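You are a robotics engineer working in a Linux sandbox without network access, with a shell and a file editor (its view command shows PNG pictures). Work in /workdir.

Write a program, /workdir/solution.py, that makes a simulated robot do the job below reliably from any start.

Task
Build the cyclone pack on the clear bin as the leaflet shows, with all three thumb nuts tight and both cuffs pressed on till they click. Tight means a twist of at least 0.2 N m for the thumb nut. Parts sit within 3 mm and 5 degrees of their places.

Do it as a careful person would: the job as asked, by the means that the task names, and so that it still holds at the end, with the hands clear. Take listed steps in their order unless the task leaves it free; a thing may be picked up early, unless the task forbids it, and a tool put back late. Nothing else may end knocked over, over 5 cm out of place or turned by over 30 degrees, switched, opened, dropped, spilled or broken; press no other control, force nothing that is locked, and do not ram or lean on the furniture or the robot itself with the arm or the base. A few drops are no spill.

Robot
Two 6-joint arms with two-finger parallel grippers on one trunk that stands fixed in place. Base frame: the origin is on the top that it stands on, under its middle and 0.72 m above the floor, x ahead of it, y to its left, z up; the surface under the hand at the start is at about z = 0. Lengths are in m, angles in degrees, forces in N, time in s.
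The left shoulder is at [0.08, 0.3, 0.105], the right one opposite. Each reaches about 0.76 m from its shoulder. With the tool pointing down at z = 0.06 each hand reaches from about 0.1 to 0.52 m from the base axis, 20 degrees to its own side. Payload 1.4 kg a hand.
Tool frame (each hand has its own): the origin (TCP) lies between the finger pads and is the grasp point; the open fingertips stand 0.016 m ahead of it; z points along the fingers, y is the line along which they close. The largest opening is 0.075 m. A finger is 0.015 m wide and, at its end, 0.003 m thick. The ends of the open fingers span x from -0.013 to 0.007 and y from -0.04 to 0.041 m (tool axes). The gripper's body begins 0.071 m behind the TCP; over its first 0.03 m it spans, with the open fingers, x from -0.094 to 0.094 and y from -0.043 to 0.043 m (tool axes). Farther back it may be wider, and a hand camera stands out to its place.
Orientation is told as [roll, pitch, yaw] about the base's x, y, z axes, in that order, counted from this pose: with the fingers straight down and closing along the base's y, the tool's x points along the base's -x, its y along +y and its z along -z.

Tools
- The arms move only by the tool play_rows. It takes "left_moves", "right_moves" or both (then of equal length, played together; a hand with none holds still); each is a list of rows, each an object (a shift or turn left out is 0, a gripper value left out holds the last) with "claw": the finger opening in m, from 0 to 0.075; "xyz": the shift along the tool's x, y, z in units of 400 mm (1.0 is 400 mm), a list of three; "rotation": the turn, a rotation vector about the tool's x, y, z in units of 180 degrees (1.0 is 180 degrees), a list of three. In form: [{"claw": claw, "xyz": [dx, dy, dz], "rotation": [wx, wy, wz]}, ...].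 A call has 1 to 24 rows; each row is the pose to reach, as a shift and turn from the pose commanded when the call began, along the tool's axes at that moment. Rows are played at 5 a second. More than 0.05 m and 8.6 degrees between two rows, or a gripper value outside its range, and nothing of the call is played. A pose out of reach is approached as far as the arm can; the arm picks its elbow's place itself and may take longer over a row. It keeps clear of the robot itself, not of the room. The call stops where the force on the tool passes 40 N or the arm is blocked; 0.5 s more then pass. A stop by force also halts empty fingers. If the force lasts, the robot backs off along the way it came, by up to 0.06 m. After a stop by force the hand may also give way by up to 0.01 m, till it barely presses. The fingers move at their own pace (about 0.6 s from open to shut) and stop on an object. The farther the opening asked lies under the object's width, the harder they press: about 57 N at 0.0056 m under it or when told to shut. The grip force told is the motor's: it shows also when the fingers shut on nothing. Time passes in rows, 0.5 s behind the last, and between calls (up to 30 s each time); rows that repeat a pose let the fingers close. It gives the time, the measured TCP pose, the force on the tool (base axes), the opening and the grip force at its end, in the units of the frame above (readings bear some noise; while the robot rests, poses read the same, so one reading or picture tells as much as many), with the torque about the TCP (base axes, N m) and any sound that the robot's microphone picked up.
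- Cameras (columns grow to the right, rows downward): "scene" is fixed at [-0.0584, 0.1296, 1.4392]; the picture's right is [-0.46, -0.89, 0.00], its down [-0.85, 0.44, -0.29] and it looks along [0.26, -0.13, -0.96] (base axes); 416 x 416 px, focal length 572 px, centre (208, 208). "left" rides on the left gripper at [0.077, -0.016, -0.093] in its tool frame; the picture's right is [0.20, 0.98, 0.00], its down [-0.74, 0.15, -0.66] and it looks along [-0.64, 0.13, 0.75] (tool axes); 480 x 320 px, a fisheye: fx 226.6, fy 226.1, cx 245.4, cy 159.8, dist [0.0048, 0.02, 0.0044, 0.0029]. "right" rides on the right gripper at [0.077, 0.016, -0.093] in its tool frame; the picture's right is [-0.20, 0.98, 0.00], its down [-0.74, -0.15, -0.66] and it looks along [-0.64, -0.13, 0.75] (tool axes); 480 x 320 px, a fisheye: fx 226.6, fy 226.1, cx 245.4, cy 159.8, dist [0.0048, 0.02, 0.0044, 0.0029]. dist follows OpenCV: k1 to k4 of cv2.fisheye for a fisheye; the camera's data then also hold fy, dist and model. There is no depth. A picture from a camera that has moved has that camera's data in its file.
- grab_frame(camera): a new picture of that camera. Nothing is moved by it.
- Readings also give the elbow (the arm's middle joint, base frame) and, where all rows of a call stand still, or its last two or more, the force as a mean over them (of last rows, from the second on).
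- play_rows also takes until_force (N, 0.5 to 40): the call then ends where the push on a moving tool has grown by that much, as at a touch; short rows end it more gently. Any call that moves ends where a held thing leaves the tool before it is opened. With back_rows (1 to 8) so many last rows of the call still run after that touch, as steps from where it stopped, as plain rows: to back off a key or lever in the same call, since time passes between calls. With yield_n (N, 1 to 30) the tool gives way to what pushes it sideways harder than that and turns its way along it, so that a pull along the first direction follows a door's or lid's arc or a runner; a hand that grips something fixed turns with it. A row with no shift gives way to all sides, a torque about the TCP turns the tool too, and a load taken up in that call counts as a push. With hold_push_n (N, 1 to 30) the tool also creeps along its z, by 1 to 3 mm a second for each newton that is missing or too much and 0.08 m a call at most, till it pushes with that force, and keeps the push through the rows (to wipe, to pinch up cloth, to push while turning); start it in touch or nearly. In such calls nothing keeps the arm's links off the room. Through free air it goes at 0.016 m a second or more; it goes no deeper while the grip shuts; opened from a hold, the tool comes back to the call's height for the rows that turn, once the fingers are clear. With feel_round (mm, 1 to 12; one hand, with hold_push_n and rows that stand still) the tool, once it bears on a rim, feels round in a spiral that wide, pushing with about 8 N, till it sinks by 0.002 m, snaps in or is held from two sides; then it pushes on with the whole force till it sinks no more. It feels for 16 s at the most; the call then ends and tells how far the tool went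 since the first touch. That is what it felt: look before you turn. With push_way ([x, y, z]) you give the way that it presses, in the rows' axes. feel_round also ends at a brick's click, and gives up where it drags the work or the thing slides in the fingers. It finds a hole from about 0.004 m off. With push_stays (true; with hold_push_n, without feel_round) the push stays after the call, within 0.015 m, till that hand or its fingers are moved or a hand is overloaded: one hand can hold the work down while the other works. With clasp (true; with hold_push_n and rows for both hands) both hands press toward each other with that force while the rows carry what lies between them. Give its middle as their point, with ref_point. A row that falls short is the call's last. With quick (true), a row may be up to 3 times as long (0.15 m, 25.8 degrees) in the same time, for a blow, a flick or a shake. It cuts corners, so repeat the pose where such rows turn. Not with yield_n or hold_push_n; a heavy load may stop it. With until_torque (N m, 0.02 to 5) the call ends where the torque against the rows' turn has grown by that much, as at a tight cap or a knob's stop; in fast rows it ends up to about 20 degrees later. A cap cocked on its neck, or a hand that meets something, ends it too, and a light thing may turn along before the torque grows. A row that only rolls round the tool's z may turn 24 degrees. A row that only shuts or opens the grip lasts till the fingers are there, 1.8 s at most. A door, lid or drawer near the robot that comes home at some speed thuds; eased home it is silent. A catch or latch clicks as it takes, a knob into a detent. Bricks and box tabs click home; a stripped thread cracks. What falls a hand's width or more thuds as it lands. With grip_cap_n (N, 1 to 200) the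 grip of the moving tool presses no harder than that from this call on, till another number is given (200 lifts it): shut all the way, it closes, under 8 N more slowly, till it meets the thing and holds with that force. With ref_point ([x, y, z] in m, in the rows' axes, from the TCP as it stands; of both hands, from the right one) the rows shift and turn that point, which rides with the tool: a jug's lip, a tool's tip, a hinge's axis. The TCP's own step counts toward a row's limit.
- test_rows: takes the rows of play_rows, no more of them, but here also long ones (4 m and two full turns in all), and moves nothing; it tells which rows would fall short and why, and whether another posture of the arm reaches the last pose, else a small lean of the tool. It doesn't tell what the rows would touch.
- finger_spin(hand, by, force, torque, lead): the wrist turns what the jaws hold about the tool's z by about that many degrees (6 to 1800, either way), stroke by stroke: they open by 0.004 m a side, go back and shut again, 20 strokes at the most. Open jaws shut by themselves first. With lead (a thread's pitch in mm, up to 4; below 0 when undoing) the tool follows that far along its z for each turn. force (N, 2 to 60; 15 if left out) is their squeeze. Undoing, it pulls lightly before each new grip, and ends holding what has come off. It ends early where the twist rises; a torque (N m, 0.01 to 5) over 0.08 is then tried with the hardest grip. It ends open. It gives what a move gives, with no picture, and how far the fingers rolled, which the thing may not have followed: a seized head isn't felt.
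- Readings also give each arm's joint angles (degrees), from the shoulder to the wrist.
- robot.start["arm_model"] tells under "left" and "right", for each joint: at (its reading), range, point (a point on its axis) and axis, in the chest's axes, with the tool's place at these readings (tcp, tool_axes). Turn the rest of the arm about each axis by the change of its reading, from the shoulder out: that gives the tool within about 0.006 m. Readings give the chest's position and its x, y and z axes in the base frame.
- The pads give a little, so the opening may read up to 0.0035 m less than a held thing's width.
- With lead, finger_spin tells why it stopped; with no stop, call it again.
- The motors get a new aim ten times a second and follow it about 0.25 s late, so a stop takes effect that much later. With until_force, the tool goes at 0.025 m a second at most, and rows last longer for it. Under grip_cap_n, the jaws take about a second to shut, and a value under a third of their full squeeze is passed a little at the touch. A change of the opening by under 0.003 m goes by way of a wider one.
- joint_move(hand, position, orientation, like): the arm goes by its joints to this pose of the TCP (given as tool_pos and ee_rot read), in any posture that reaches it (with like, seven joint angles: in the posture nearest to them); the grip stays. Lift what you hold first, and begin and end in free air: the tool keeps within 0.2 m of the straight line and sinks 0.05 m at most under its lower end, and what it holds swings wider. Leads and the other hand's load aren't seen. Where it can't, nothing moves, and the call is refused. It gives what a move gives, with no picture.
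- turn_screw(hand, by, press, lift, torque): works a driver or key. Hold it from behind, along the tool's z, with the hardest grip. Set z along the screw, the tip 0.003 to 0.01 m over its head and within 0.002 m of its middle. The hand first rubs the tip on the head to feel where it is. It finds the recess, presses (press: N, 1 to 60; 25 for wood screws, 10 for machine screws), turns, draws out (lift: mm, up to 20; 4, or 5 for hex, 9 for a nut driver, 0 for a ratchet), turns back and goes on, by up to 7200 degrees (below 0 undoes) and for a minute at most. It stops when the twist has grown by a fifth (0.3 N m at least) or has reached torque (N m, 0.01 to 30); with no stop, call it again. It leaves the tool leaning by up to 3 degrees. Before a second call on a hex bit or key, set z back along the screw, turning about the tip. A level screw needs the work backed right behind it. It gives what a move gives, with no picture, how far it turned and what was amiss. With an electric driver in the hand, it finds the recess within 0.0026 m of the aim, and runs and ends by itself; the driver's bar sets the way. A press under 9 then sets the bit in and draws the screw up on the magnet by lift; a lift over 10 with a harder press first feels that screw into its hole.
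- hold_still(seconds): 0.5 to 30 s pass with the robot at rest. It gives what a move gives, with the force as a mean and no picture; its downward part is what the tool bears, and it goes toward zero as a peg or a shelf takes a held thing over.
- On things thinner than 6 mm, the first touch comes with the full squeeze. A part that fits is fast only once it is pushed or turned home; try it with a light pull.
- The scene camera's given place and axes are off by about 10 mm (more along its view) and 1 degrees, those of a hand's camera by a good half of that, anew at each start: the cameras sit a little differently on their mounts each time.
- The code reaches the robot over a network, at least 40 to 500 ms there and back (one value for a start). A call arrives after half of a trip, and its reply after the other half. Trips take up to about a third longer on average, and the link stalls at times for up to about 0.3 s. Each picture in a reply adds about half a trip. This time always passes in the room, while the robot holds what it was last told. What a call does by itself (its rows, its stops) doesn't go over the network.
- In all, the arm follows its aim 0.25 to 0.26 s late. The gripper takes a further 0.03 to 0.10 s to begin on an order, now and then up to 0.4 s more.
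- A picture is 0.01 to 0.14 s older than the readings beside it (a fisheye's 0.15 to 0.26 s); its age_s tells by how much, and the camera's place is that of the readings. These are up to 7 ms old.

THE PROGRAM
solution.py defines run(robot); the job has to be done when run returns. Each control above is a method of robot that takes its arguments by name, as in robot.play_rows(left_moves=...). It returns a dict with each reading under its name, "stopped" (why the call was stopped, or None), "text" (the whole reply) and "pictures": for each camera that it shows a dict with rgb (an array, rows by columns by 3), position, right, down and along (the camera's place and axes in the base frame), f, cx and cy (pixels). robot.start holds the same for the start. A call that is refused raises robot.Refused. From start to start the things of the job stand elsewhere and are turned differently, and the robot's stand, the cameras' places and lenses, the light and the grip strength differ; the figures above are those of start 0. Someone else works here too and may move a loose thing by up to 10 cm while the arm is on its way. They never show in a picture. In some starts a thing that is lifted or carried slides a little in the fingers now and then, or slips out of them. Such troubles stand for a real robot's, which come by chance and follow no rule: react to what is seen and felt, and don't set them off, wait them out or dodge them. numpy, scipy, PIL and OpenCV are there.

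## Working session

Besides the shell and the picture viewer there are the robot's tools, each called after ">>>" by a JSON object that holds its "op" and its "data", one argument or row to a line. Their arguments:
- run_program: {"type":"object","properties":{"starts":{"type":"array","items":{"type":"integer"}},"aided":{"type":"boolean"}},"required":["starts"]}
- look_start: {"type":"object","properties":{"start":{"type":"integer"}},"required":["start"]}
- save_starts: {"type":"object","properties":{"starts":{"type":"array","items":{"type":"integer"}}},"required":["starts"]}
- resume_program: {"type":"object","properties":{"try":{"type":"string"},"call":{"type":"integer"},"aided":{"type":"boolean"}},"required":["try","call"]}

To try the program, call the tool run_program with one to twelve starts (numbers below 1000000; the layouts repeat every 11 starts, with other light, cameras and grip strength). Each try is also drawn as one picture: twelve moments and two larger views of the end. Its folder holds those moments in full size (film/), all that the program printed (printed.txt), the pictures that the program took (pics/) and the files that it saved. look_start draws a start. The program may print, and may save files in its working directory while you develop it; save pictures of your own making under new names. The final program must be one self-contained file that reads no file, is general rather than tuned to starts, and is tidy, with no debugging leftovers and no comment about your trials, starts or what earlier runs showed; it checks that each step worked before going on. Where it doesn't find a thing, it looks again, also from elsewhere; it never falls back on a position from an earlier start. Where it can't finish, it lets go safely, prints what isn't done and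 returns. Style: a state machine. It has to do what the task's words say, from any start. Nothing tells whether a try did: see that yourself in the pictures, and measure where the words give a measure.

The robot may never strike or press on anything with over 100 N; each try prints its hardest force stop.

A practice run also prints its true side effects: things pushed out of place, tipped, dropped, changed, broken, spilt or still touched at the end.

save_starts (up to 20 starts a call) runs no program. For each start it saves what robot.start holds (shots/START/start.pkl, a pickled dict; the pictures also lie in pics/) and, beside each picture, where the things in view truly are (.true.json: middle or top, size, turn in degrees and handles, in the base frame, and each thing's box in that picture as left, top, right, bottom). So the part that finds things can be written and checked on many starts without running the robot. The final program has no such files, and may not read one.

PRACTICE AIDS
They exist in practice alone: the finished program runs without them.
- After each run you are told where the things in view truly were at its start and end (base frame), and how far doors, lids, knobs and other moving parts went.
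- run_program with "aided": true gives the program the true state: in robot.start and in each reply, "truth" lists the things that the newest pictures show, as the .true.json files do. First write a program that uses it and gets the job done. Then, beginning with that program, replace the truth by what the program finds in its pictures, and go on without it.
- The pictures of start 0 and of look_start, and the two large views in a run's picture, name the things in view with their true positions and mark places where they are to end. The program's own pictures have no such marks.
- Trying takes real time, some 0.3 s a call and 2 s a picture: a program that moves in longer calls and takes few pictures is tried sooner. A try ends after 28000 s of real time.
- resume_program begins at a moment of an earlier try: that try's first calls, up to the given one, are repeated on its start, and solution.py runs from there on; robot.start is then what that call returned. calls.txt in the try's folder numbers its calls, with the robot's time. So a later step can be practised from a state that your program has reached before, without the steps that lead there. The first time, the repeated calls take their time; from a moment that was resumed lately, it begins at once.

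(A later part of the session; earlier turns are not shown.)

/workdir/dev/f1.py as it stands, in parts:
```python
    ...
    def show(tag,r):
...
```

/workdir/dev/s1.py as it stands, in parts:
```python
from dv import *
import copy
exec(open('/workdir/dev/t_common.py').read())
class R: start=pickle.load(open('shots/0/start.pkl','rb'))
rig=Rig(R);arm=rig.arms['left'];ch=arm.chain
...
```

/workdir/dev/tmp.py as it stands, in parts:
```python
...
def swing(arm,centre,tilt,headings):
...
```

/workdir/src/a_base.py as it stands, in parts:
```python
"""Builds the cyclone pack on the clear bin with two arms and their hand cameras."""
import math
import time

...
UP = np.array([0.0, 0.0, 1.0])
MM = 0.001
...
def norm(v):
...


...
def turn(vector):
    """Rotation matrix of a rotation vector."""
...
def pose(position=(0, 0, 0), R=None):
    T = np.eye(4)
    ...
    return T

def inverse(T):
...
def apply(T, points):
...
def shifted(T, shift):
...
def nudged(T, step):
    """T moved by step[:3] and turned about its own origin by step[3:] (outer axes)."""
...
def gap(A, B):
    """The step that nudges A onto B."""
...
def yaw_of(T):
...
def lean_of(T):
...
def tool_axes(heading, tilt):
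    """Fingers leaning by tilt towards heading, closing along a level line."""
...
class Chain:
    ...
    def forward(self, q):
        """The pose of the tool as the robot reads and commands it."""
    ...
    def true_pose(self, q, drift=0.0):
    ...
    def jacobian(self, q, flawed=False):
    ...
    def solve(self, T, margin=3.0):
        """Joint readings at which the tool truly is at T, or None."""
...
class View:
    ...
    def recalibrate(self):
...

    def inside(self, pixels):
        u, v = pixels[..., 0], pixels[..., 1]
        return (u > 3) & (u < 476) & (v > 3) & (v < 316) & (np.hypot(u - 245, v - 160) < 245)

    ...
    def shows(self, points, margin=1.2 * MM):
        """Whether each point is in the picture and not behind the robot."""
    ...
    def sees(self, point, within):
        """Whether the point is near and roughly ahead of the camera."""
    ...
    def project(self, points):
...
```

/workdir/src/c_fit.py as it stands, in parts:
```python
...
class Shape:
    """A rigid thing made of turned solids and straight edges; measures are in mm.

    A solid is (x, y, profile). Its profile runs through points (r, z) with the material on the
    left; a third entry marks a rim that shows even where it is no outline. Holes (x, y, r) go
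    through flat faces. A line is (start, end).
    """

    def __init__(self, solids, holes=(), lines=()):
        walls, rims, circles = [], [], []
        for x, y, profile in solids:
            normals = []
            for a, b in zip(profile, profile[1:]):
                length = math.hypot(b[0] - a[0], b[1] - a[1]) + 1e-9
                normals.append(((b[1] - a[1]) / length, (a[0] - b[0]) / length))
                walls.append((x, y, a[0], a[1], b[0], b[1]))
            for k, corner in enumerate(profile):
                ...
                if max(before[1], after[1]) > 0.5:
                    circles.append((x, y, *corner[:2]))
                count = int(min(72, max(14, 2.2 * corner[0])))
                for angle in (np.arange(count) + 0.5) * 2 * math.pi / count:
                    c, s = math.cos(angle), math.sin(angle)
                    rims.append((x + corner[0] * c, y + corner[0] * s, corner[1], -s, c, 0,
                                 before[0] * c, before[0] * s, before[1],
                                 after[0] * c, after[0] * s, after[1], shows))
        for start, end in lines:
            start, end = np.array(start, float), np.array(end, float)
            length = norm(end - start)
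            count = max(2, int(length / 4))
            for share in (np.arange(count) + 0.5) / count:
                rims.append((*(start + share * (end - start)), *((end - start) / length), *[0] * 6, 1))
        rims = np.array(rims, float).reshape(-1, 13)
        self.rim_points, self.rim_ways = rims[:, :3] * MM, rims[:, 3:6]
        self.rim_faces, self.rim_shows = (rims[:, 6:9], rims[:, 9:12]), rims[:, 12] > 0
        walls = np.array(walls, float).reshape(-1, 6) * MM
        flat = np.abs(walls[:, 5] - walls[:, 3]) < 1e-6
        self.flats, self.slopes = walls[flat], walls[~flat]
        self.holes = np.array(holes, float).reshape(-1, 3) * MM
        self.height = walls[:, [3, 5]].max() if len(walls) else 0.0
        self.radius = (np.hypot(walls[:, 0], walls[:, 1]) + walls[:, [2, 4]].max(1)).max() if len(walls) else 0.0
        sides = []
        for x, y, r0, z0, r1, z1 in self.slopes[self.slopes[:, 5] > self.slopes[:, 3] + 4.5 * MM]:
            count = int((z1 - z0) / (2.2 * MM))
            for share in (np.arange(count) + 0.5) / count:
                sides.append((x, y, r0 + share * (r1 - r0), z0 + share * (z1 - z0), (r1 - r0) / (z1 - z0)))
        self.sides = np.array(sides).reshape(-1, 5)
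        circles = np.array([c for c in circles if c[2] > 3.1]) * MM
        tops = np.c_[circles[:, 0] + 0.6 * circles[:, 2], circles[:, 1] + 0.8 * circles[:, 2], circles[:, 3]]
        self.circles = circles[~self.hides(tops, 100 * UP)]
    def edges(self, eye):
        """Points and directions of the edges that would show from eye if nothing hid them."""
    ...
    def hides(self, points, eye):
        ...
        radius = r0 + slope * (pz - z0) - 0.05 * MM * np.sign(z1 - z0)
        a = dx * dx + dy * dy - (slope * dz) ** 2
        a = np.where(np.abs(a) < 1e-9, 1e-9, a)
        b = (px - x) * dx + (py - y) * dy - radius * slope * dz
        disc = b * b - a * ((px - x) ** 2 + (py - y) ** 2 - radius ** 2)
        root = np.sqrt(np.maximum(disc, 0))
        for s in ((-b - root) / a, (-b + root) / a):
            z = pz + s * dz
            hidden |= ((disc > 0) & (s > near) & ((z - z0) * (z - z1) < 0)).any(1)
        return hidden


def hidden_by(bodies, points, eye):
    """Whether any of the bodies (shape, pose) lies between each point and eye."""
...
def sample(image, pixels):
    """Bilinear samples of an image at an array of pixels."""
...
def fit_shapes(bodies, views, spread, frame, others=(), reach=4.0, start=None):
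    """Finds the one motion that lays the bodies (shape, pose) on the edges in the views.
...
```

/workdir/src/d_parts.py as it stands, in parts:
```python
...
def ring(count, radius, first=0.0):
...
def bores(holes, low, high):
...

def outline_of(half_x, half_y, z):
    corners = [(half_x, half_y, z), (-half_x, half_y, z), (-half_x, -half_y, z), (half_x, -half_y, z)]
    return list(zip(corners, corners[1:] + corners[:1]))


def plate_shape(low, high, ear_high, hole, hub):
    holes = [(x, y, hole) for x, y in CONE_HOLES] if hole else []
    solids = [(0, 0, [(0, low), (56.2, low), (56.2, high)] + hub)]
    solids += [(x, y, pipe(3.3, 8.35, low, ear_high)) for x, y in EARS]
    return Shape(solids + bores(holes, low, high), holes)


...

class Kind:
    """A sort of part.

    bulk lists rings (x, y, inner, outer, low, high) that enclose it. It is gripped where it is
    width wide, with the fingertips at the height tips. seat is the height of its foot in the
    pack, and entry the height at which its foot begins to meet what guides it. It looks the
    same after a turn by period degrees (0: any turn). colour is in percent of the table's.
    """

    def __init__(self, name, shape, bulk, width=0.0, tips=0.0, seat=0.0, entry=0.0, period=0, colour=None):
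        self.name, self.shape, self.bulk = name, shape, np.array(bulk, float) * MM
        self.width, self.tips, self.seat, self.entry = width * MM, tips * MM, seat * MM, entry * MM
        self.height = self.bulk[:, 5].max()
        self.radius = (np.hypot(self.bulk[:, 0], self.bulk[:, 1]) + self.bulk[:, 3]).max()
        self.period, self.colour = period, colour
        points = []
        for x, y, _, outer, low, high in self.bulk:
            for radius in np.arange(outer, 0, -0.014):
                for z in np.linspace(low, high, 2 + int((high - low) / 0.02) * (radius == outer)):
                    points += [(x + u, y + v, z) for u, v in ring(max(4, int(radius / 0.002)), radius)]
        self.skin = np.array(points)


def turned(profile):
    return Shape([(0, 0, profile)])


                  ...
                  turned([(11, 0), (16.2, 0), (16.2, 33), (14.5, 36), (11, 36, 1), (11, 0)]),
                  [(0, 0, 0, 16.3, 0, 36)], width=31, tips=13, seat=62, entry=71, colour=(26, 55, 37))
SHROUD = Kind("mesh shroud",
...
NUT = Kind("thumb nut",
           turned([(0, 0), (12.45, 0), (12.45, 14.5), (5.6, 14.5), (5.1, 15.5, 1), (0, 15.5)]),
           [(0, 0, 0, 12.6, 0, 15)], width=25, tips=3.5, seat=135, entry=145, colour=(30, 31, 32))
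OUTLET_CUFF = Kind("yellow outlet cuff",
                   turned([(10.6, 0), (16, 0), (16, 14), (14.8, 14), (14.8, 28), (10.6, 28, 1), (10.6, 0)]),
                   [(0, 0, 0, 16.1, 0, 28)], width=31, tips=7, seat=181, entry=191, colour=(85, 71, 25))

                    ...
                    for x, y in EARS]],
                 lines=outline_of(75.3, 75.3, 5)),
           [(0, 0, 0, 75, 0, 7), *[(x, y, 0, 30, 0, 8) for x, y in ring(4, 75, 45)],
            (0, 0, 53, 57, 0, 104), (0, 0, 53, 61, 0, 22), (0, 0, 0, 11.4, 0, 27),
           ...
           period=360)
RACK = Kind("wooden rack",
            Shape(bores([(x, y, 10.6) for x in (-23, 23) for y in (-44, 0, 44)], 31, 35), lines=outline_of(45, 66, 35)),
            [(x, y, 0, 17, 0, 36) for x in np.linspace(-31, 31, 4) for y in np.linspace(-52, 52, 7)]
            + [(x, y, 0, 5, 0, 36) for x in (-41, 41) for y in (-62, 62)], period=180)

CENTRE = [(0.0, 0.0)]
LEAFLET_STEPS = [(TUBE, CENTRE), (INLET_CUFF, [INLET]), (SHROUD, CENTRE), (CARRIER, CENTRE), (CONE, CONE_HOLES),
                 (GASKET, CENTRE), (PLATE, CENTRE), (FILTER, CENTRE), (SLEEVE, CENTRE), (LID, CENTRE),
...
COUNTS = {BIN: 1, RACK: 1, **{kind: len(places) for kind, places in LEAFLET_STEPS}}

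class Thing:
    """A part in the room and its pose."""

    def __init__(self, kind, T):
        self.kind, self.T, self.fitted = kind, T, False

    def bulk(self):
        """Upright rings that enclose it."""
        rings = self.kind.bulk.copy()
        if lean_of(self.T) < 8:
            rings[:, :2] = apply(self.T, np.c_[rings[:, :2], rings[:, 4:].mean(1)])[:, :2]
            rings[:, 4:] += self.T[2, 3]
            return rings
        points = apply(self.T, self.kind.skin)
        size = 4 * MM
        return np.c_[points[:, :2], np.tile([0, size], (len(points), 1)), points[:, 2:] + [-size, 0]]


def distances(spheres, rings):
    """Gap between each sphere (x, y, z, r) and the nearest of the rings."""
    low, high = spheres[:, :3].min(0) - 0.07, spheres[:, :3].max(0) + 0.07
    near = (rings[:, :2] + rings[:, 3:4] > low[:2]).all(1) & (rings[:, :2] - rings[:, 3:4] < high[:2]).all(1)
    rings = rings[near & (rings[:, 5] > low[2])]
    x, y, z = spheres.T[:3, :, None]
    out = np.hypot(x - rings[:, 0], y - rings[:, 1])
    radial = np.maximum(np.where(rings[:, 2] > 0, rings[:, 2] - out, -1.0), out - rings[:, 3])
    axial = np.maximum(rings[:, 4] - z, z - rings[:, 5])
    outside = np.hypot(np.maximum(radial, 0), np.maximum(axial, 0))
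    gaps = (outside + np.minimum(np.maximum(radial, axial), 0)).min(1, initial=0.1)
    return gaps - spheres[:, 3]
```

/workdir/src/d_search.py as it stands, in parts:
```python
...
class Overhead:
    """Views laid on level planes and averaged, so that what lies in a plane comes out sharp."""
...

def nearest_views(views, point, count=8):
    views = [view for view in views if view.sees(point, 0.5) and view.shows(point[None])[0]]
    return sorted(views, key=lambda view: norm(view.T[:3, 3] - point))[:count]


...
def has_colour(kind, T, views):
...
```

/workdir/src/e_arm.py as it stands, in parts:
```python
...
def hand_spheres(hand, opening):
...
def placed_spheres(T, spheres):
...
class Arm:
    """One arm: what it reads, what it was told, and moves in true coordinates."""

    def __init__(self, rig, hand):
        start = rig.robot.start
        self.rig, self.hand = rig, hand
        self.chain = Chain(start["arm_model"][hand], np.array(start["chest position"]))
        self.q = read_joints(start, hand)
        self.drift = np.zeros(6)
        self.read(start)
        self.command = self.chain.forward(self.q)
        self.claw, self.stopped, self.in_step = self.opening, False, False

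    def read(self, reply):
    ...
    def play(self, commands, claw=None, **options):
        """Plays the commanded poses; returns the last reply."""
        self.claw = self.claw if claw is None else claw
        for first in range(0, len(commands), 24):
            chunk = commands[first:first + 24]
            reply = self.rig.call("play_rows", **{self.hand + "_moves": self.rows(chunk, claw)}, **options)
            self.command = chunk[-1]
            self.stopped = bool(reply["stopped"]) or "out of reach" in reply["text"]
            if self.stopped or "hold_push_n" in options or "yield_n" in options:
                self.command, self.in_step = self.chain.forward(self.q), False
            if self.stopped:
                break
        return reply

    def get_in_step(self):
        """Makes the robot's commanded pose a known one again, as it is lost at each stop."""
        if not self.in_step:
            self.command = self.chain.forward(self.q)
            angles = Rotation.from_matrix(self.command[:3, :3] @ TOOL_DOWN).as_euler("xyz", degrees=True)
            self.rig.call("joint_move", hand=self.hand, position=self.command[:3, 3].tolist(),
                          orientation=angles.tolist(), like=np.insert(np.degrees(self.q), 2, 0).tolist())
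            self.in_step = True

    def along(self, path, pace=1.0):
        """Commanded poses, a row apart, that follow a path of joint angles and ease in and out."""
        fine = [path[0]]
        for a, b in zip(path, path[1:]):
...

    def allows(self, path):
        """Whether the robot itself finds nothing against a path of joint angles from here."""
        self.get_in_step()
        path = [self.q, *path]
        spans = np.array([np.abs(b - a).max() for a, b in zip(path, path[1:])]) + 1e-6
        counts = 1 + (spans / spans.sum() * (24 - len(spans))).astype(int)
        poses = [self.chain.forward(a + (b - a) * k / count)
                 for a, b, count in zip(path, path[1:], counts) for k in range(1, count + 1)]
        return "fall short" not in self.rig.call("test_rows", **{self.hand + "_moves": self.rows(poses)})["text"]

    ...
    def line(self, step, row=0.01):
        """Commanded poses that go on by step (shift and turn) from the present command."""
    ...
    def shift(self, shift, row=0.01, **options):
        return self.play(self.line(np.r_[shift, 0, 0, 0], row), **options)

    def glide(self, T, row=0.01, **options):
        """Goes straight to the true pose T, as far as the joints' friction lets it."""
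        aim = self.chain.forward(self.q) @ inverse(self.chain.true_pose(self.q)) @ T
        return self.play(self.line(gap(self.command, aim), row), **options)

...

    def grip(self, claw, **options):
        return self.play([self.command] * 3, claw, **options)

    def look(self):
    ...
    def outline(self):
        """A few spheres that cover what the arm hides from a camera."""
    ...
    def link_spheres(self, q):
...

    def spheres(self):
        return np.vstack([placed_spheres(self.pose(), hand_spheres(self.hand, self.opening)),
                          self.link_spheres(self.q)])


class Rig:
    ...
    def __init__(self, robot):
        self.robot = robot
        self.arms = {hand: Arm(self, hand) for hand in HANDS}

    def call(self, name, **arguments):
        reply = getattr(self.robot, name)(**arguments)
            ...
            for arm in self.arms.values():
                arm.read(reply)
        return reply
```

View /workdir/v/a.png

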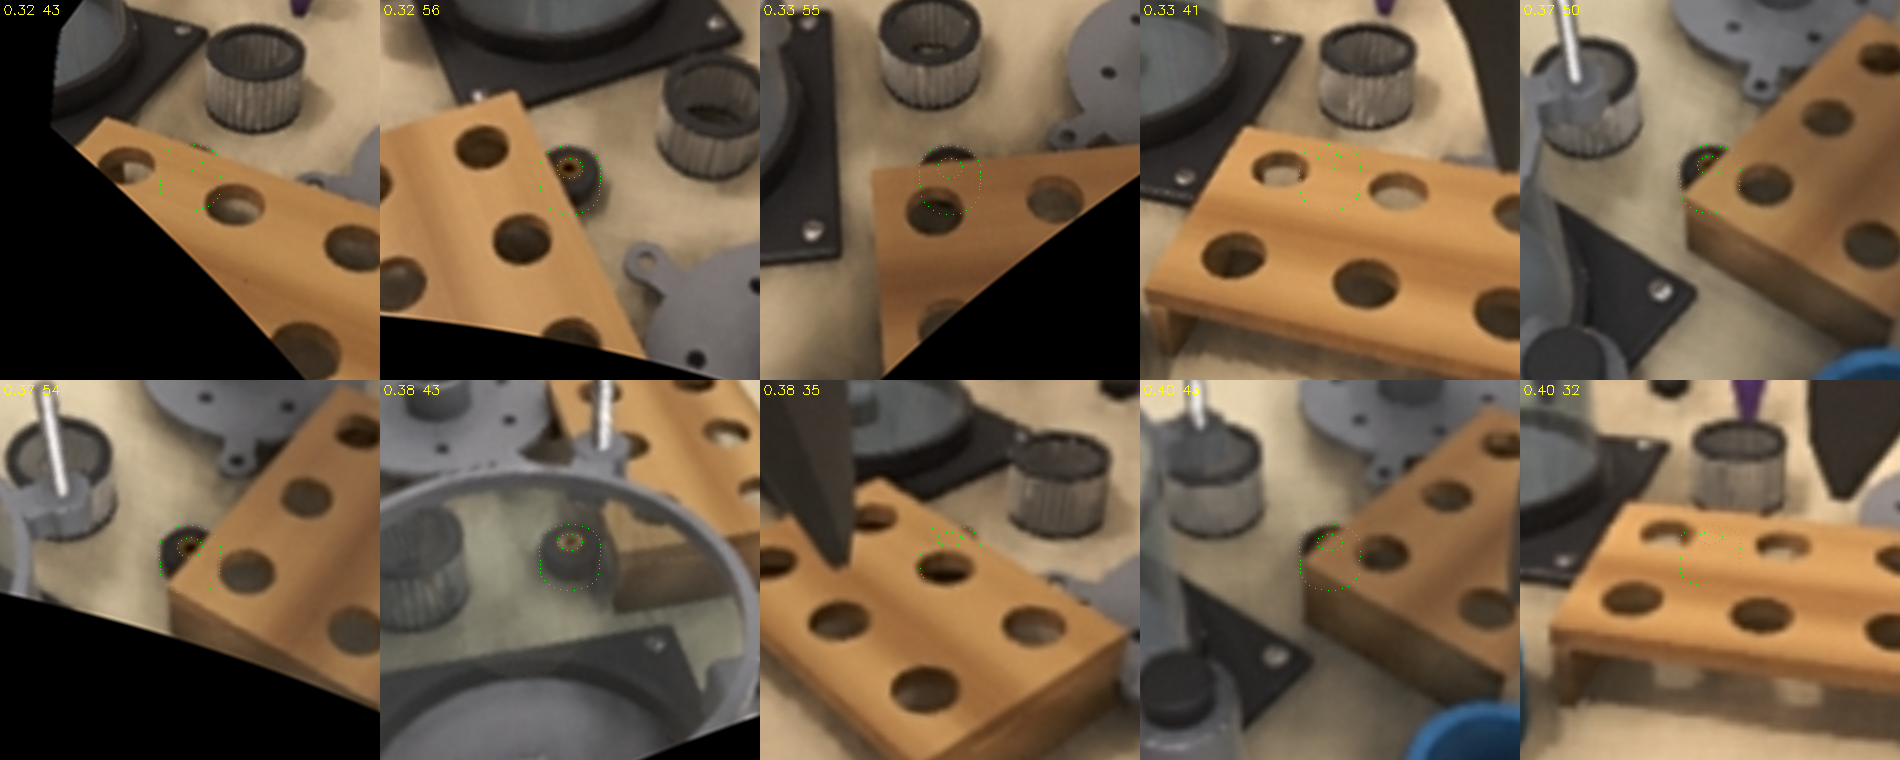

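```bash
cd /workdir; python3 - <<'EOF'
s=open('src/c_fit.py').read()
s=s.replace('''    """A rigid thing made of turned solids and straight edges; measures are in mm.
''','''    """A rigid thing made of turned solids and boxes; measures are in mm.
''')
s=s.replace('''through flat faces. A line is (start, end).''','''through flat faces. A box is (low corner, high corner); the edges of the first one's top show.''')
s=s.replace("holes=(), lines=()):","holes=(), boxes=()):")
s=s.replace('''        for start, end in lines:
            start, end = np.array(start, float), np.array(end, float)
            length = norm(end - start)
            count = max(2, int(length / 4))
            for share in (np.arange(count) + 0.5) / count:
                rims.append((*(start + share * (end - start)), *((end - start) / length), *[0] * 6, 1))
''','''        for (x0, y0, _), (x1, y1, z) in boxes[:1]:
            rims += [(x, y, z, 1, 0, 0, *[0] * 6, 1) for x in np.arange(x0 + 2, x1, 4) for y in (y0, y1)]
            rims += [(x, y, z, 0, 1, 0, *[0] * 6, 1) for y in np.arange(y0 + 2, y1, 4) for x in (x0, x1)]
        self.boxes = np.array(boxes, float).reshape(-1, 2, 3) * MM
''')
s=s.replace('''        self.height = walls[:, [3, 5]].max() if len(walls) else 0.0
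        self.radius = (np.hypot(walls[:, 0], walls[:, 1]) + walls[:, [2, 4]].max(1)).max() if len(walls) else 0.0
''','''        self.height = self.rim_points[:, 2].max()
        self.radius = np.linalg.norm(self.rim_points[:, :2], axis=1).max() + MM
''')
s=s.replace('''            hidden |= ((disc > 0) & (s > near) & ((z - z0) * (z - z1) < 0)).any(1)
''','''            hidden |= ((disc > 0) & (s > near) & ((z - z0) * (z - z1) < 0)).any(1)
        for box in self.boxes:
            s = (box[:, None] - points) / (way + 1e-12)
            hidden |= np.maximum(s.min(0).max(1), near) < s.max(0).min(1)
''')
open('src/c_fit.py','w').write(s)

s=open('src/d_parts.py').read()
a=s.index('def outline_of');b=s.index('def plate_shape(');s=s[:a]+s[b:]
a=s.index('class Kind:');b=s.index('def turned(')
s=s[:a]+'''def blocks(*rows):
    """Upright obstacles as rows (x, y, inner, outer, low, high, half length, half width, yaw).

    A row that ends after high is a ring; the others are boxes with outer added all round.
    """
    return np.array([(*row, 0, 0, 0)[:9] for row in rows], float).reshape(-1, 9)


def balls(points, radius=0.0):
    return np.c_[points, np.full(len(points), radius)]


class Kind:
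    """A sort of part.

    bulk lists blocks that enclose it. It is gripped where it is width wide, with the fingertips
    at the height tips. In the pack its foot is at the height seat; on its way there it is
    lined up at the height entry, and it comes to rest proud by so much until it is pressed or
    turned home. It looks the same after a turn by period degrees (0: after any turn). colour
    is in percent of the table's.
    """

    def __init__(self, name, shape, bulk, colour=None, period=0, width=0, tips=0, seat=0, entry=0, proud=0):
        self.name, self.shape, self.colour, self.period = name, shape, colour, period
        self.width, self.tips, self.seat, self.entry, self.proud = np.array([width, tips, seat, entry, proud]) * MM
        self.bulk = blocks(*bulk) * MM
        self.height, self.radius = self.bulk[:, 5].max(), shape.radius
        points = []
        for x, y, _, outer, low, high in self.bulk[:, :6]:
            for radius in np.arange(outer, 0, -0.014):
                for z in np.linspace(low, high, 2 + int((high - low) / 0.02) * (radius == outer)):
                    points += [(x + u, y + v, z) for u, v in ring(max(4, int(radius / 0.002)), radius)]
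        self.skin = np.array(points) if width else shape.rim_points


'''+s[b:]
s=s.replace("seat=135, entry=145,","seat=135.3, entry=145, proud=5.5,").replace("seat=62, entry=71,","seat=62, entry=71, proud=1,").replace("seat=181, entry=191,","seat=181, entry=191, proud=1,")
s=s.replace("lines=outline_of(75.3, 75.3, 5)),","boxes=[((-75.3, -75.3, 0), (75.3, 75.3, 5))]),")
s=s.replace("[(0, 0, 0, 75, 0, 7), *[(x, y, 0, 30, 0, 8) for x, y in ring(4, 75, 45)],","[(0, 0, 0, 0, 0, 6, 75.3, 75.3),")
a=s.index('RACK = Kind(');b=s.index('\nCENTRE =')
s=s[:a]+'''RACK = Kind("wooden rack",
            Shape(bores([(x, y, 10.6) for x in (-23, 23) for y in (-44, 0, 44)], 30, 35),
                  boxes=[((-45, -66, 30), (45, 66, 35)), ((-45, -66, 0), (45, -60, 30)), ((-45, 60, 0), (45, 66, 30))]),
            [(0, 0, 0, 0, 29, 35, 45, 66), (0, -63, 0, 0, 0, 35, 45, 3), (0, 63, 0, 0, 0, 35, 45, 3)], period=180)
'''+s[b:]
a=s.index('class Thing:')
s=s[:a]+'''class Thing:
    """A part in the room and its pose."""

    def __init__(self, kind, T):
        self.kind, self.T, self.fitted = kind, T, False

    def upright(self):
        return lean_of(self.T) < 8

    def bulk(self):
        """Blocks that enclose it."""
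        if not self.upright():
            size = 4 * MM
            return blocks(*[(x, y, 0, size, z - size, z) for x, y, z in apply(self.T, self.kind.skin)])
        rows = self.kind.bulk.copy()
        rows[:, :2] = apply(self.T, np.c_[rows[:, :2], rows[:, 4:6].mean(1)])[:, :2]
        rows[:, 4:6] += self.T[2, 3]
        rows[:, 8] = math.radians(yaw_of(self.T))
        return rows


def distances(spheres, obstacles):
    """Gap between each sphere (x, y, z, r) and the nearest of the blocks."""
    low, high = spheres[:, :3].min(0) - 0.07, spheres[:, :3].max(0) + 0.07
    size = obstacles[:, [3, 6, 7]].sum(1, keepdims=True)
    near = (obstacles[:, :2] + size > low[:2]).all(1) & (obstacles[:, :2] - size < high[:2]).all(1)
    x, y, inner, outer, bottom, top, length, width, yaw = obstacles[near & (obstacles[:, 5] > low[2])].T
    x, y, z = spheres[:, :1] - x, spheres[:, 1:2] - y, spheres[:, 2:3]
    out = np.sqrt(x * x + y * y)
    for k in np.flatnonzero(length):
        c, s = math.cos(yaw[k]), math.sin(yaw[k])
        out[:, k] = beyond(np.abs(c * x[:, k] + s * y[:, k]) - length[k], np.abs(c * y[:, k] - s * x[:, k]) - width[k])
    radial = np.maximum(np.where(inner > 0, inner - out, -1.0), out - outer)
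    return beyond(radial, np.maximum(bottom - z, z - top)).min(1, initial=0.1) - spheres[:, 3]


def beyond(a, b):
    """Distance from a corner's material, given the distances from its two faces."""
    return np.sqrt(np.maximum(a, 0) ** 2 + np.maximum(b, 0) ** 2) + np.minimum(np.maximum(a, b), 0)


def clearance(spheres, obstacles):
    return distances(spheres, obstacles).min()
'''
open('src/d_parts.py','w').write(s)

s=open('src/d_search.py').read()
a=s.index('def nearest_views')
s=s[:a]+'''def has_colour(kind, T, views, bodies):
    """Whether the views show the part's colour where it would be."""
    if kind.colour is None:
        return True
    points = apply(T, [(x, y, kind.tips + 4 * MM) for x, y in ring(8, 0.4 * kind.width)])
    colours = np.vstack([sample(view.rgb, view.project(points[in_sight(view, points, bodies)])) / view.chain.white
                         for view in views])
    if not len(colours):
        return True
    miss = np.log((np.median(colours, axis=0) + 0.05) / (np.array(kind.colour) / 100 + 0.05))
    return abs(miss.mean()) < 0.7 and norm(miss - miss.mean()) < 0.38


def in_sight(view, points, bodies):
    shown = view.shows(points)
    shown[shown] = ~hidden_by(bodies, points[shown], view.T[:3, 3])
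    return shown


TRUNK = blocks((0, 0, 0, 0.05, 0, 0.6))
ARM_BASES = blocks(*[row for y in (-0.3, 0.3) for row in ((0.06, y, 0, 0.052, 0, 0.15),
                                                          (0.063, y, 0, 0, 0, 0.02, 0.042, 0.106))])
BEYOND_THE_TABLE = blocks((0.45, -0.62, 0, 0, 0, 0.1, 0.4, 0.2), (0.45, 0.64, 0, 0, 0, 0.06, 0.4, 0.2))


class Room:
    """What is known to be on the table."""

    def __init__(self):
        self.things, self.fixtures = [], np.vstack([TRUNK, ARM_BASES, BEYOND_THE_TABLE])

    def of(self, kind):
        return [thing for thing in self.things if thing.kind is kind]

    def loose(self):
        return [thing for thing in self.things if thing.kind.width and not thing.fitted]

    def missing(self):
        return [kind for kind, count in COUNTS.items() if len(self.of(kind)) < count]

    def bodies(self, but=None):
        return [(thing.kind.shape, thing.T) for thing in self.things if thing is not but]

    def obstacles(self, but=None):
        return np.vstack([self.fixtures] + [thing.bulk() for thing in self.things if thing is not but])

    def space_for(self, kind, T, but=None):
        """The gap that would be left round a thing at T."""
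        return clearance(balls(apply(T, kind.skin)), self.obstacles(but))

    def free_points(self):
        """Points just above the table where a thing could be."""
        points = np.array([(x, y, 0.012) for x in np.arange(0.01, 0.73, 0.015) for y in np.arange(-0.39, 0.39, 0.015)])
        return points[distances(balls(points), self.obstacles()) > 5 * MM]

    def add_fixtures(self, spots):
        """Takes each cluster of spots that belongs to no known thing for the top of something fixed."""
        spots = spots[(spots[:, 2] > 0.012) & (spots[:, 2] < 0.4) & (spots[:, 0] > 0.2) & (np.abs(spots) < 0.9).all(1)]
        spots = spots[(np.linalg.norm(spots[:, None] - spots, axis=2) < 0.04).sum(1) > 3]
        spots = spots[distances(balls(spots), self.obstacles()) > 0.015]
        tops = {}
        for spot in spots[np.argsort(spots[:, 2])]:
            tops[tuple(np.round(spot[:2] / 0.02))] = (*spot[:2], 0, 0.03, 0, spot[2] + 0.02)
        self.fixtures = np.vstack([self.fixtures, blocks(*tops.values())])

    def fit(self, kind, T, views, but=None, spread=(4 * MM, 4 * MM, 2 * MM), reach=4.0):
        """A thing's pose near T on the table, and how well the views bear it out (None if they cannot tell)."""
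        middle, others = apply(T, UP * kind.height / 2), self.bodies(but)
        views = [view for view in views if view.sees(middle, 0.5) and in_sight(view, middle[None], others)[0]]
        views = sorted(views, key=lambda view: norm(view.T[:3, 3] - middle))[:8]
        turning = 0.05 if kind.period or lean_of(T) > 8 else 0.0
        fit = fit_shapes([(kind.shape, T)], views, [*spread, 0, 0, turning], pose(T[:3, 3]), others, reach)
        if fit.count < 0.25 * len(kind.shape.edges(np.array([0.2, 0, 0.3]))[0]):
            return T, None
        return fit.T @ T, fit.quality * has_colour(kind, fit.T @ T, views, others)

    def doubtful(self, view, but):
        """The loose things that should show in the view and do not."""
        near = [thing for thing in self.loose() if thing is not but and view.sees(thing.T[:3, 3], 0.3)]
        qualities = [self.fit(thing.kind, thing.T, [view], thing, (MM, MM, MM))[1] for thing in near]
        return [thing for thing, quality in zip(near, qualities) if quality is not None and quality < 0.12]

    def take_stock(self, views):
        """Forgets the loose things that are not in their places and searches for all that are missing."""
        for thing in self.loose():
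            quality = self.fit(thing.kind, thing.T, views, thing, (MM, MM, MM))[1]
            if quality is not None and quality < 0.22:
                self.things.remove(thing)
        overhead = Overhead(views)
        for kind in sorted(self.missing(), key=lambda kind: -kind.radius):
            wanted = COUNTS[kind] - len(self.of(kind))
            guesses = [T for T, _ in overhead.guesses(kind, 40) if self.space_for(kind, T) > -4 * MM]
            self.adopt(kind, guesses[:wanted + 4], views)
        for view in views:
            view.gradient = None

    def adopt(self, kind, guesses, views):
        fits = [self.fit(kind, T, views) for T in guesses]
        for T, quality in sorted(fits, key=lambda fit: -(fit[1] or 0)):
            if (quality or 0) > 0.3 and kind in self.missing() and self.space_for(kind, T) > -3 * MM:
                self.things.append(Thing(kind, T))
'''
open('src/d_search.py','w').write(s)
EOF
cat > src/f_plan.py <<'EOF'


# ---------------------------------------------------------------- planning

PAD = np.array([-1.0, 0.0, 9.0]) * MM
SHOULDER = np.array([0.029, 0.0, 0.092])
TILTS = (20, 26, 14, 32, 8, 38, 0, 46)
PICK_SLACKS = (8 * MM, 5.5 * MM, 4 * MM)
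SCREW_SLACK = 7 * MM


def grasp_pose(kind, bearing, tilt):
    """The tool's pose in the frame of a part that it grips."""
    R = tool_axes(bearing, tilt)
    angle = math.radians(abs(tilt))
    height = kind.tips + 7 * MM * math.cos(angle) + 8 * MM * math.sin(angle)
    return pose(UP * height - R @ PAD, R)


class Reach:
    """A straight way down to a pose of the tool, with its joint angles and what it costs."""

    def __init__(self, T, rise, path, opening, room, cost):
        self.T, self.rise, self.path, self.opening, self.room, self.cost = T, rise, path, opening, room, cost


def plan_reach(arm, T, rise, width, slacks, obstacles, aside=np.zeros(3)):
    """The way from rise above T down to T with the fingers round something width wide, or None."""
    top = arm.chain.solve(shifted(T, UP * rise))
    if top is None:
        return None
    best = None
    for slack in slacks:
        opening = min(0.075, width + 2 * slack)
        body = hand_spheres(arm.hand, opening)
        shifts = [UP * z for z in np.linspace(0, rise, 2 + int(rise / 0.03))]
        shifts += [shift + aside for shift in shifts if aside.any()]
        spheres = np.vstack([placed_spheres(shifted(T, shift), body) for shift in shifts])
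        room = clearance(spheres, obstacles)
        if (spheres[:, 2] > spheres[:, 3]).all() and (best is None or room > best[0] + 0.5 * MM):
            best = room, opening
        if room > 5 * MM or room < -6 * MM:
            break
    if best is None or best[0] < 1.0 * MM:
        return None
    path = [top, arm.chain.solve(T)]
    if path[-1] is None or clearance(arm.link_spheres(path[-1])[2:], obstacles) < 5 * MM:
        return None
    own = shoulder_gap(arm, top, spheres)
    if own < 0.04:
        return None
    limits = arm.chain.limits
    spare = np.degrees(np.minimum(np.array(path) - limits[:, 0], limits[:, 1] - np.array(path)).min())
    cost = 3 * math.exp(-best[0] / (4 * MM)) + math.exp(-(spare - 3) / 4) + 0.15 * abs(path[-1][5])
    return Reach(T, rise, path, best[1], best[0], cost + 4 * math.exp((0.04 - own) / 0.012))


def shoulder_gap(arm, q, spheres):
    shoulder = arm.chain.points[0] * [1, 1, 0] + turn(arm.chain.axes[0] * q[0]) @ SHOULDER
    return (np.linalg.norm(spheres[:, :3] - shoulder, axis=1) - spheres[:, 3]).min()


def raised(arm, q, rise):
    """Joint angles with the tool higher by rise, leaning it further where that is needed."""
    T = shifted(arm.chain.true_pose(q), UP * rise)
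    out = T[:3, 3] - arm.chain.points[0]
    axis = np.cross(out, UP) / norm(out[:2])
    for lean in range(0, 60, 8):
        found = arm.chain.solve(nudged(T, np.r_[0, 0, 0, axis * math.radians(lean)]))
        if found is not None:
            return found
    return None


def path_room(arm, path, body, obstacles, enough):
    """The least gap along a path of joint angles; near its ends a gap counts for more."""
    samples = [path[0]]
    for a, b in zip(path, path[1:]):
        count = 1 + int(np.abs((b - a) * [1, 1, 1, 0.6, 0.5, 0.4]).max() / 0.025)
        samples += [a + (b - a) * k / count for k in range(1, count + 1)]
    ends = [arm.chain.true_pose(q) for q in (path[0], path[-1])]
    least = np.inf
    for k in np.random.default_rng(0).permutation(len(samples)):
        T = arm.chain.true_pose(samples[k])
        spheres = placed_spheres(T, body)
        if k % 3 == 0:
            spheres = np.vstack([spheres, arm.link_spheres(samples[k])[2:]])
        room = min(clearance(spheres, obstacles), (spheres[:, 2] - spheres[:, 3]).min())
        away = min(norm(gap(T, end) * [1, 1, 1, 0.1, 0.1, 0.1]) for end in ends)
        least = min(least, room + max(0.0, 12 * MM - 0.3 * away))
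        if least < enough:
            break
    return least


def plan_route(arm, start, goal, body, obstacles):
    """A path of joint angles from start to goal that keeps body clear of the obstacles, or None."""
    rises = (0, 0.03, 0.07, 0.12, 0.18, 0.25)
    ups = [[q if not rise else raised(arm, q, rise) for rise in rises] for q in (start, goal)]
    best, best_room = None, 5 * MM
    for i, j in sorted(np.ndindex(len(rises), len(rises)), key=sum):
        if ups[0][i] is None or ups[1][j] is None:
            continue
        path = [ups[0][i]] * (i > 0) + [ups[1][j]] * (j > 0) + [goal]
        room = path_room(arm, [start, *path], body, obstacles, best_room)
        if room > best_room:
            best, best_room = path, room
        if best_room > 18 * MM:
            break
    return best


def way_out(thing, lift, obstacles):
    """The level shift that frees a thing from what overhangs or closely hems it."""
    skin = apply(thing.T, thing.kind.skin)
    column = np.vstack([skin + UP * z for z in np.linspace(6 * MM, lift, 6)])
    shifts = [np.zeros(3)] + [np.array([x, y, 0]) for r in (5, 10, 16, 24) for x, y in ring(12, r * MM)]
    if clearance(balls(column), obstacles) > 3 * MM:
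        return shifts[0]
    start = clearance(balls(skin), obstacles)
    shifts = [shift for shift in shifts if clearance(balls(skin + shift / 2), obstacles) >= min(start, 2 * MM)]
    return max(shifts, key=lambda shift: min(clearance(balls(column + shift), obstacles), 5 * MM) - 0.1 * norm(shift))


class Transfer:
    """How one hand takes a part and brings it to the pose goal."""

    def __init__(self, arm, thing, pick, aside, place, cost):
        self.arm, self.thing, self.pick, self.aside, self.place = arm, thing, pick, aside, place
        self.cost = pick.cost + place.cost + cost
        self.grasp = inverse(thing.T) @ pick.T
        self.goal = place.T @ inverse(self.grasp)


def lift_for(kind):
    return min(kind.height - kind.tips + 0.022, 0.045)


def plan_transfers(arm, thing, goal, rise, obstacles):
    """Ways for the arm to set an upright thing down at goal from rise above it, the best first."""
    kind, found = thing.kind, []
    aside = way_out(thing, lift_for(kind), obstacles)
    for tilt in TILTS:
        extra = abs(tilt - 20) / 25
        if found and found[0].cost < extra + 0.3:
            continue
        grasps = {bearing: grasp_pose(kind, bearing, tilt) for bearing in range(0, 360, 15)}
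        picks = {bearing: plan_reach(arm, thing.T @ grasp, lift_for(kind), kind.width, PICK_SLACKS, obstacles, aside)
                 for bearing, grasp in grasps.items()}
        if not any(picks.values()):
            continue
        places = {bearing: plan_reach(arm, goal @ grasp, rise, kind.width, (3.5 * MM,), obstacles)
                  for bearing, grasp in grasps.items()}
        for bearing, pick in picks.items():
            fitting = [place for key, place in places.items() if place and (key - bearing) % (kind.period or 15) == 0]
            if pick and fitting:
                found.append(Transfer(arm, thing, pick, aside, min(fitting, key=lambda place: place.cost), extra))
        found.sort(key=lambda transfer: transfer.cost)
    return found


class Swing:
    """How one hand turns a nut: with this tilt, from the heading start clockwise to the heading end."""

    def __init__(self, arm, tilt, start, end, reach):
        self.arm, self.tilt, self.start, self.end, self.reach = arm, tilt, start, end, reach
        self.worth = start - end - 1.5 * abs(tilt - 14)


def plan_swings(arm, centre, obstacles):
    """Ways for the arm to turn a nut that is at centre, the best first."""
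    found = []
    for tilt in (8, 14, 20, 26, 32):
        run = []
        for heading in range(180, -186, -5):
            reach = plan_reach(arm, pose(centre) @ grasp_pose(NUT, heading, tilt), 0.03, NUT.width, (SCREW_SLACK,),
                               obstacles)
            if reach and reach.room > 3 * MM and heading >= -180:
                run.append((heading, reach))
                continue
            spare = max(1, (len(run) - 28) // 2)
            run = run[spare:-spare]
            if len(run) > 8:
                found.append(Swing(arm, tilt, run[0][0], run[-1][0], run[0][1]))
            run = []
    return sorted(found, key=lambda swing: -swing.worth)


def sight_of(view, points, bodies):
    """How well a view shows each of the points, from 0 to 1."""
    way = view.T[:3, 3] - points
    distance = np.linalg.norm(way, axis=1)
    worth = np.clip(0.28 * way[:, 2] / distance ** 2 - 0.35, 0, 0.6) / 0.6 * (distance > 0.13)
    worth[worth > 0] *= in_sight(view, points[worth > 0], bodies)
    return worth


def plan_looks(arm, view, points, need, room, count, seed):
    """Joint angles from which the arm's camera shows the points that are needed most, and from many sides.

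    view is any view that this camera has taken. need is lowered by what the looks will show.
    """
    low, high = np.radians([-50, -38, 35, 35, 55, -100]), np.radians([115, 50, 122, 82, 120, 100])
    body, obstacles, bodies = hand_spheres(arm.hand, 0.075), room.obstacles(), room.bodies()
    wanted, options = np.flatnonzero(need > 0.05 * need.max()), []
    for q in np.random.default_rng(seed).uniform(low, high, (1500, 6)):
        other = view.taken_from(q, arm.other().outline())
        spheres = placed_spheres(other.tool, body)
        if ((spheres[:, 2] - spheres[:, 3]).min() > 0.1 and shoulder_gap(arm, q, spheres) > 0.06
                and clearance(np.vstack([spheres, arm.link_spheres(q)[2:]]), obstacles) > 0.03):
            options.append((sight_of(other, points[wanted], []) @ need[wanted], q, other))
    options = sorted(options, key=lambda option: -option[0])[:120]
    options = [(q, other.T[:3, 3], sight_of(other, points[wanted], bodies)) for _, q, other in options]
    chosen = []
    while options and len(chosen) < count:
        q, eye, worth = max(options, key=lambda option: option[2] @ need[wanted])
        options = [option for option in options if norm(option[1] - eye) > 0.07]
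        need[wanted] *= 1 - 0.4 * worth
        chosen.append(q)
    return sorted(chosen, key=lambda q: q[0])
EOF
python3 - <<'EOF'
s=open('/workdir/src/a_base.py').read()
s=s.replace("import math\n","import copy\nimport math\n")
s=s.replace('''    def inside(self, pixels):''','''    def taken_from(self, q, other_arm):
        """The view, without a picture, that the same camera would have at the joint angles q."""
        view = copy.copy(self)
        view.q, view.drift, view.opening, view.other_arm = q, 0.0, 0.075, other_arm
        view.rgb = view.gradient = None
        view.recalibrate()
        return view

    def inside(self, pixels):''')
open('/workdir/src/a_base.py','w').write(s)
s=open('/workdir/src/e_arm.py').read()
s=s.replace('''            self.rig.call("joint_move", hand=self.hand, position=self.command[:3, 3].tolist(),
                          orientation=angles.tolist(), like=np.insert(np.degrees(self.q), 2, 0).tolist())
            self.in_step = True
''','''            try:
                self.rig.call("joint_move", hand=self.hand, position=self.command[:3, 3].tolist(),
                              orientation=angles.tolist(), like=np.insert(np.degrees(self.q), 2, 0).tolist())
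                self.in_step = True
            except self.rig.robot.Refused:
                pass
''')
s=s.replace("    def allows(self, path):","    def allows(self, path, claw=None):")
s=s.replace('''        return "fall short" not in self.rig.call("test_rows", **{self.hand + "_moves": self.rows(poses)})["text"]''','''        return "fall short" not in self.rig.call("test_rows", **{self.hand + "_moves": self.rows(poses, claw)})["text"]''')
s=s.replace('''    def grip(self, claw, **options):
        return self.play([self.command] * 3, claw, **options)
''','''    def grip(self, claw):
        self.play([self.command] * 3, claw)

    def press(self, force):
        """Pushes down on what the tool rests on, with the joints led so that the tool keeps its pose."""
        torque = self.chain.jacobian(self.q)[1][:3].T @ (-UP * (force - self.pushing))
        step = gap(self.chain.forward(self.q), self.chain.forward(self.q + torque / self.STIFFNESS))
        commands = self.line(step, 0.005)
        self.pushing = force
        self.play(commands + commands[-1:] * 2)

    def holds(self, kind):
        return self.claw == 0 and abs(self.opening - kind.width + MM) < 4 * MM
''')
s=s.replace('''in true coordinates."""

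''','''in true coordinates."""

    STIFFNESS = np.array([80.0, 80.0, 80.0, 10.0, 10.0, 10.0])

''')
s=s.replace("self.claw, self.stopped, self.in_step = self.opening, False, False","self.claw, self.stopped, self.in_step, self.pushing = self.opening, False, False, 0.0")
s=s.replace('''            if self.stopped or "hold_push_n" in options or "yield_n" in options:
                self.command, self.in_step = self.chain.forward(self.q), False
            if self.stopped:
                break
        return reply
''','''            if self.stopped:
                self.command, self.in_step, self.pushing = self.chain.forward(self.q), False, 0.0
                return
''').replace('"""Plays the commanded poses; returns the last reply."""','"""Plays the commanded poses."""')
s=s.replace("        return self.play(self.line(np.r_[shift","        self.play(self.line(np.r_[shift").replace("        return self.play(self.line(gap(self.command, aim)","        self.play(self.line(gap(self.command, aim)")
s=s.replace('''    def spheres(self):
        return np.vstack([placed_spheres(self.pose(), hand_spheres(self.hand, self.opening)),
                          self.link_spheres(self.q)])
''','''    def bulk(self):
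        """Blocks that enclose the arm."""
        return blocks(*[(x, y, 0, r, z - r, z + r) for x, y, z, r in self.outline()])
''')
s=s.replace('''        self.robot = robot
''','''        self.robot, self.sounds = robot, []
''')
s=s.replace('''                arm.read(reply)
''','''                arm.read(reply)
        self.sounds += [line for line in reply["text"].splitlines() if line.startswith("heard")]
''')
open('/workdir/src/e_arm.py','w').write(s)
EOF
grep -h -A1 "heard" runs/01[6-9]*/printed.txt | head; grep -h "stopped" runs/01*/printed.txt | cut -c1-200 | sort | uniq -c | sort -rn | head -8; grep -h -E "turn[0-9]|down|on " runs/016_start0/printed.txt | tail -28 | cut -c1-170
```

```text
   text: ['the right tool went since the first touch: [-0.0001, -0.0007, -0.001]', 'heard: snap', 'stopped in row 2 (right hand): it sank and bears again, or is held from two sides; the commanded pose is now the measured one']
   felt [-0.42  0.8  -0.62  2.87 -2.87  0.23] [-0.6  0.9 -0.7] [-0.11 -0.01 -0.05] 0.0317
--
   text: ['heard: pop']
green -6 [ 5.52  5.17 13.01  1.8  -2.13  0.01] [-0.4 -0.1 -0.8] [-0.09  0.1   0.05] 0.03
      3 {'stopped': None, 'text': 'every row is in reach', 'every row is in reach': '', 'truth': [{'name': 'red dust tube', 'centre': [0.243, 0.09, 0.039], 'size': [0.048, 0.048, 0.078], 'yaw': -56.0, 'tilt':
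      1    text: ['the right tool went since the first touch: [-0.0001, -0.0007, -0.001]', 'heard: snap', 'stopped in row 2 (right hand): it sank and bears again, or is held from two sides; the commanded pose
      1    text: ["stopped in row 3 (right hand): the force on the tool changed by as much as was asked; the commanded pose now lies on the row's line, as far along as the tool got"]
      1    text: ["stopped in row 15 (right hand): the force on the tool changed by as much as was asked; the commanded pose now lies on the row's line, as far along as the tool got"]
      1    text: ["stopped in row 12 (left hand): the force on the tool changed by as much as was asked; the commanded pose now lies on the row's line, as far along as the tool got"]
      1    text: ["stopped in row 11 (right hand): the force on the tool changed by as much as was asked; the commanded pose now lies on the row's line, as far along as the tool got"]
      1    text: ["stopped in row 10 (left hand): the force on the tool changed by as much as was asked; the commanded pose now lies on the row's line, as far along as the tool got"]
      1    stopped: stopped in row 7 (left hand): the torque grew by the amount asked; the commanded pose is n
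   down [0.87 1.07 5.18] yaw 28.2 lean 0.1 [ 1.9 -3.3  5.4] [ 0.28  0.24 -0.05] 0.0244
   turn0 [-0.17 -1.39  4.6 ] yaw -107.3 lean 0.8 [-0.4  0.1  0.8] [0.05 0.31 0.01] 0.0244
   turn1 [0.76 0.2  3.85] yaw -107.5 lean 0.9 [ 3.3 -1.4  2.4] [-0.06 -0.12  0.06] 0.0243
   turn2 [-0.62 -1.26  3.77] yaw -107.6 lean 0.6 [-2.2  2.2  0.2] [-0.14 -0.02  0.1 ] 0.0244
   turn3 [-0.22 -1.29  3.64] yaw -107.7 lean 0.4 [-1.8  1.5  0. ] [-0.12  0.06  0.05] 0.0244
   turn4 [ 0.2  -0.36  3.04] yaw -107.3 lean 0.5 [-0.8  0.   0.2] [0.06 0.16 0.07] 0.0245
   turn5 [0.98 0.71 3.81] yaw -107.0 lean 0.4 [-3.5  2.  -0.4] [0.01 0.04 0.05] 0.0245
   turn6 [-0.02 -0.69  3.78] yaw -107.3 lean 0.5 [-0.9  0.4 -0.7] [0.11 0.2  0.01] 0.0245
   turn7 [-0.07 -0.74  3.7 ] yaw -107.7 lean 0.4 [-0.4  1.3 -0.2] [-0.1  -0.05  0.03] 0.0243
   turn8 [ 0.11 -1.85  4.4 ] yaw -107.4 lean 0.9 [-0.4  1.1  0.4] [0.1  0.34 0.04] 0.0244
   turn9 [-0.01 -1.24  4.2 ] yaw -107.5 lean 0.5 [ 1.3 -0.8  2. ] [0.08 0.32 0.03] 0.0242
   turn10 [ 0.44 -0.23  3.76] yaw -107.2 lean 0.4 [-1.6  0.7 -0.3] [0.07 0.28 0.07] 0.0245
   turn11 [-0.39 -1.38  4.47] yaw -107.3 lean 0.5 [ 3.6 -0.6  3.6] [0.   0.39 0.06] 0.0242
   turn12 [ 0.18 -0.89  4.19] yaw -107.3 lean 0.6 [ 0.  -1.1 -0.4] [0.07 0.25 0.08] 0.0246
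   turn13 [-0.05 -0.91  4.56] yaw -107.0 lean 0.6 [2.2 0.1 2.5] [0.21 0.44 0.07] 0.0243
   turn14 [-0.49 -1.3   4.92] yaw -107.9 lean 0.5 [-3.5  3.4 -0.4] [-0.17  0.09 -0.01] 0.0242
   turn15 [ 0.19 -0.55  5.29] yaw -107.5 lean 0.5 [-3.2  1.4  0.5] [-0.16 -0.3   0.09] 0.0242
   turn16 [0.55 0.75 7.02] yaw -11.8 lean 0.4 [ 0.7 -0.4 -0.8] [ 0.18  0.04 -0.22] 0.0244
```

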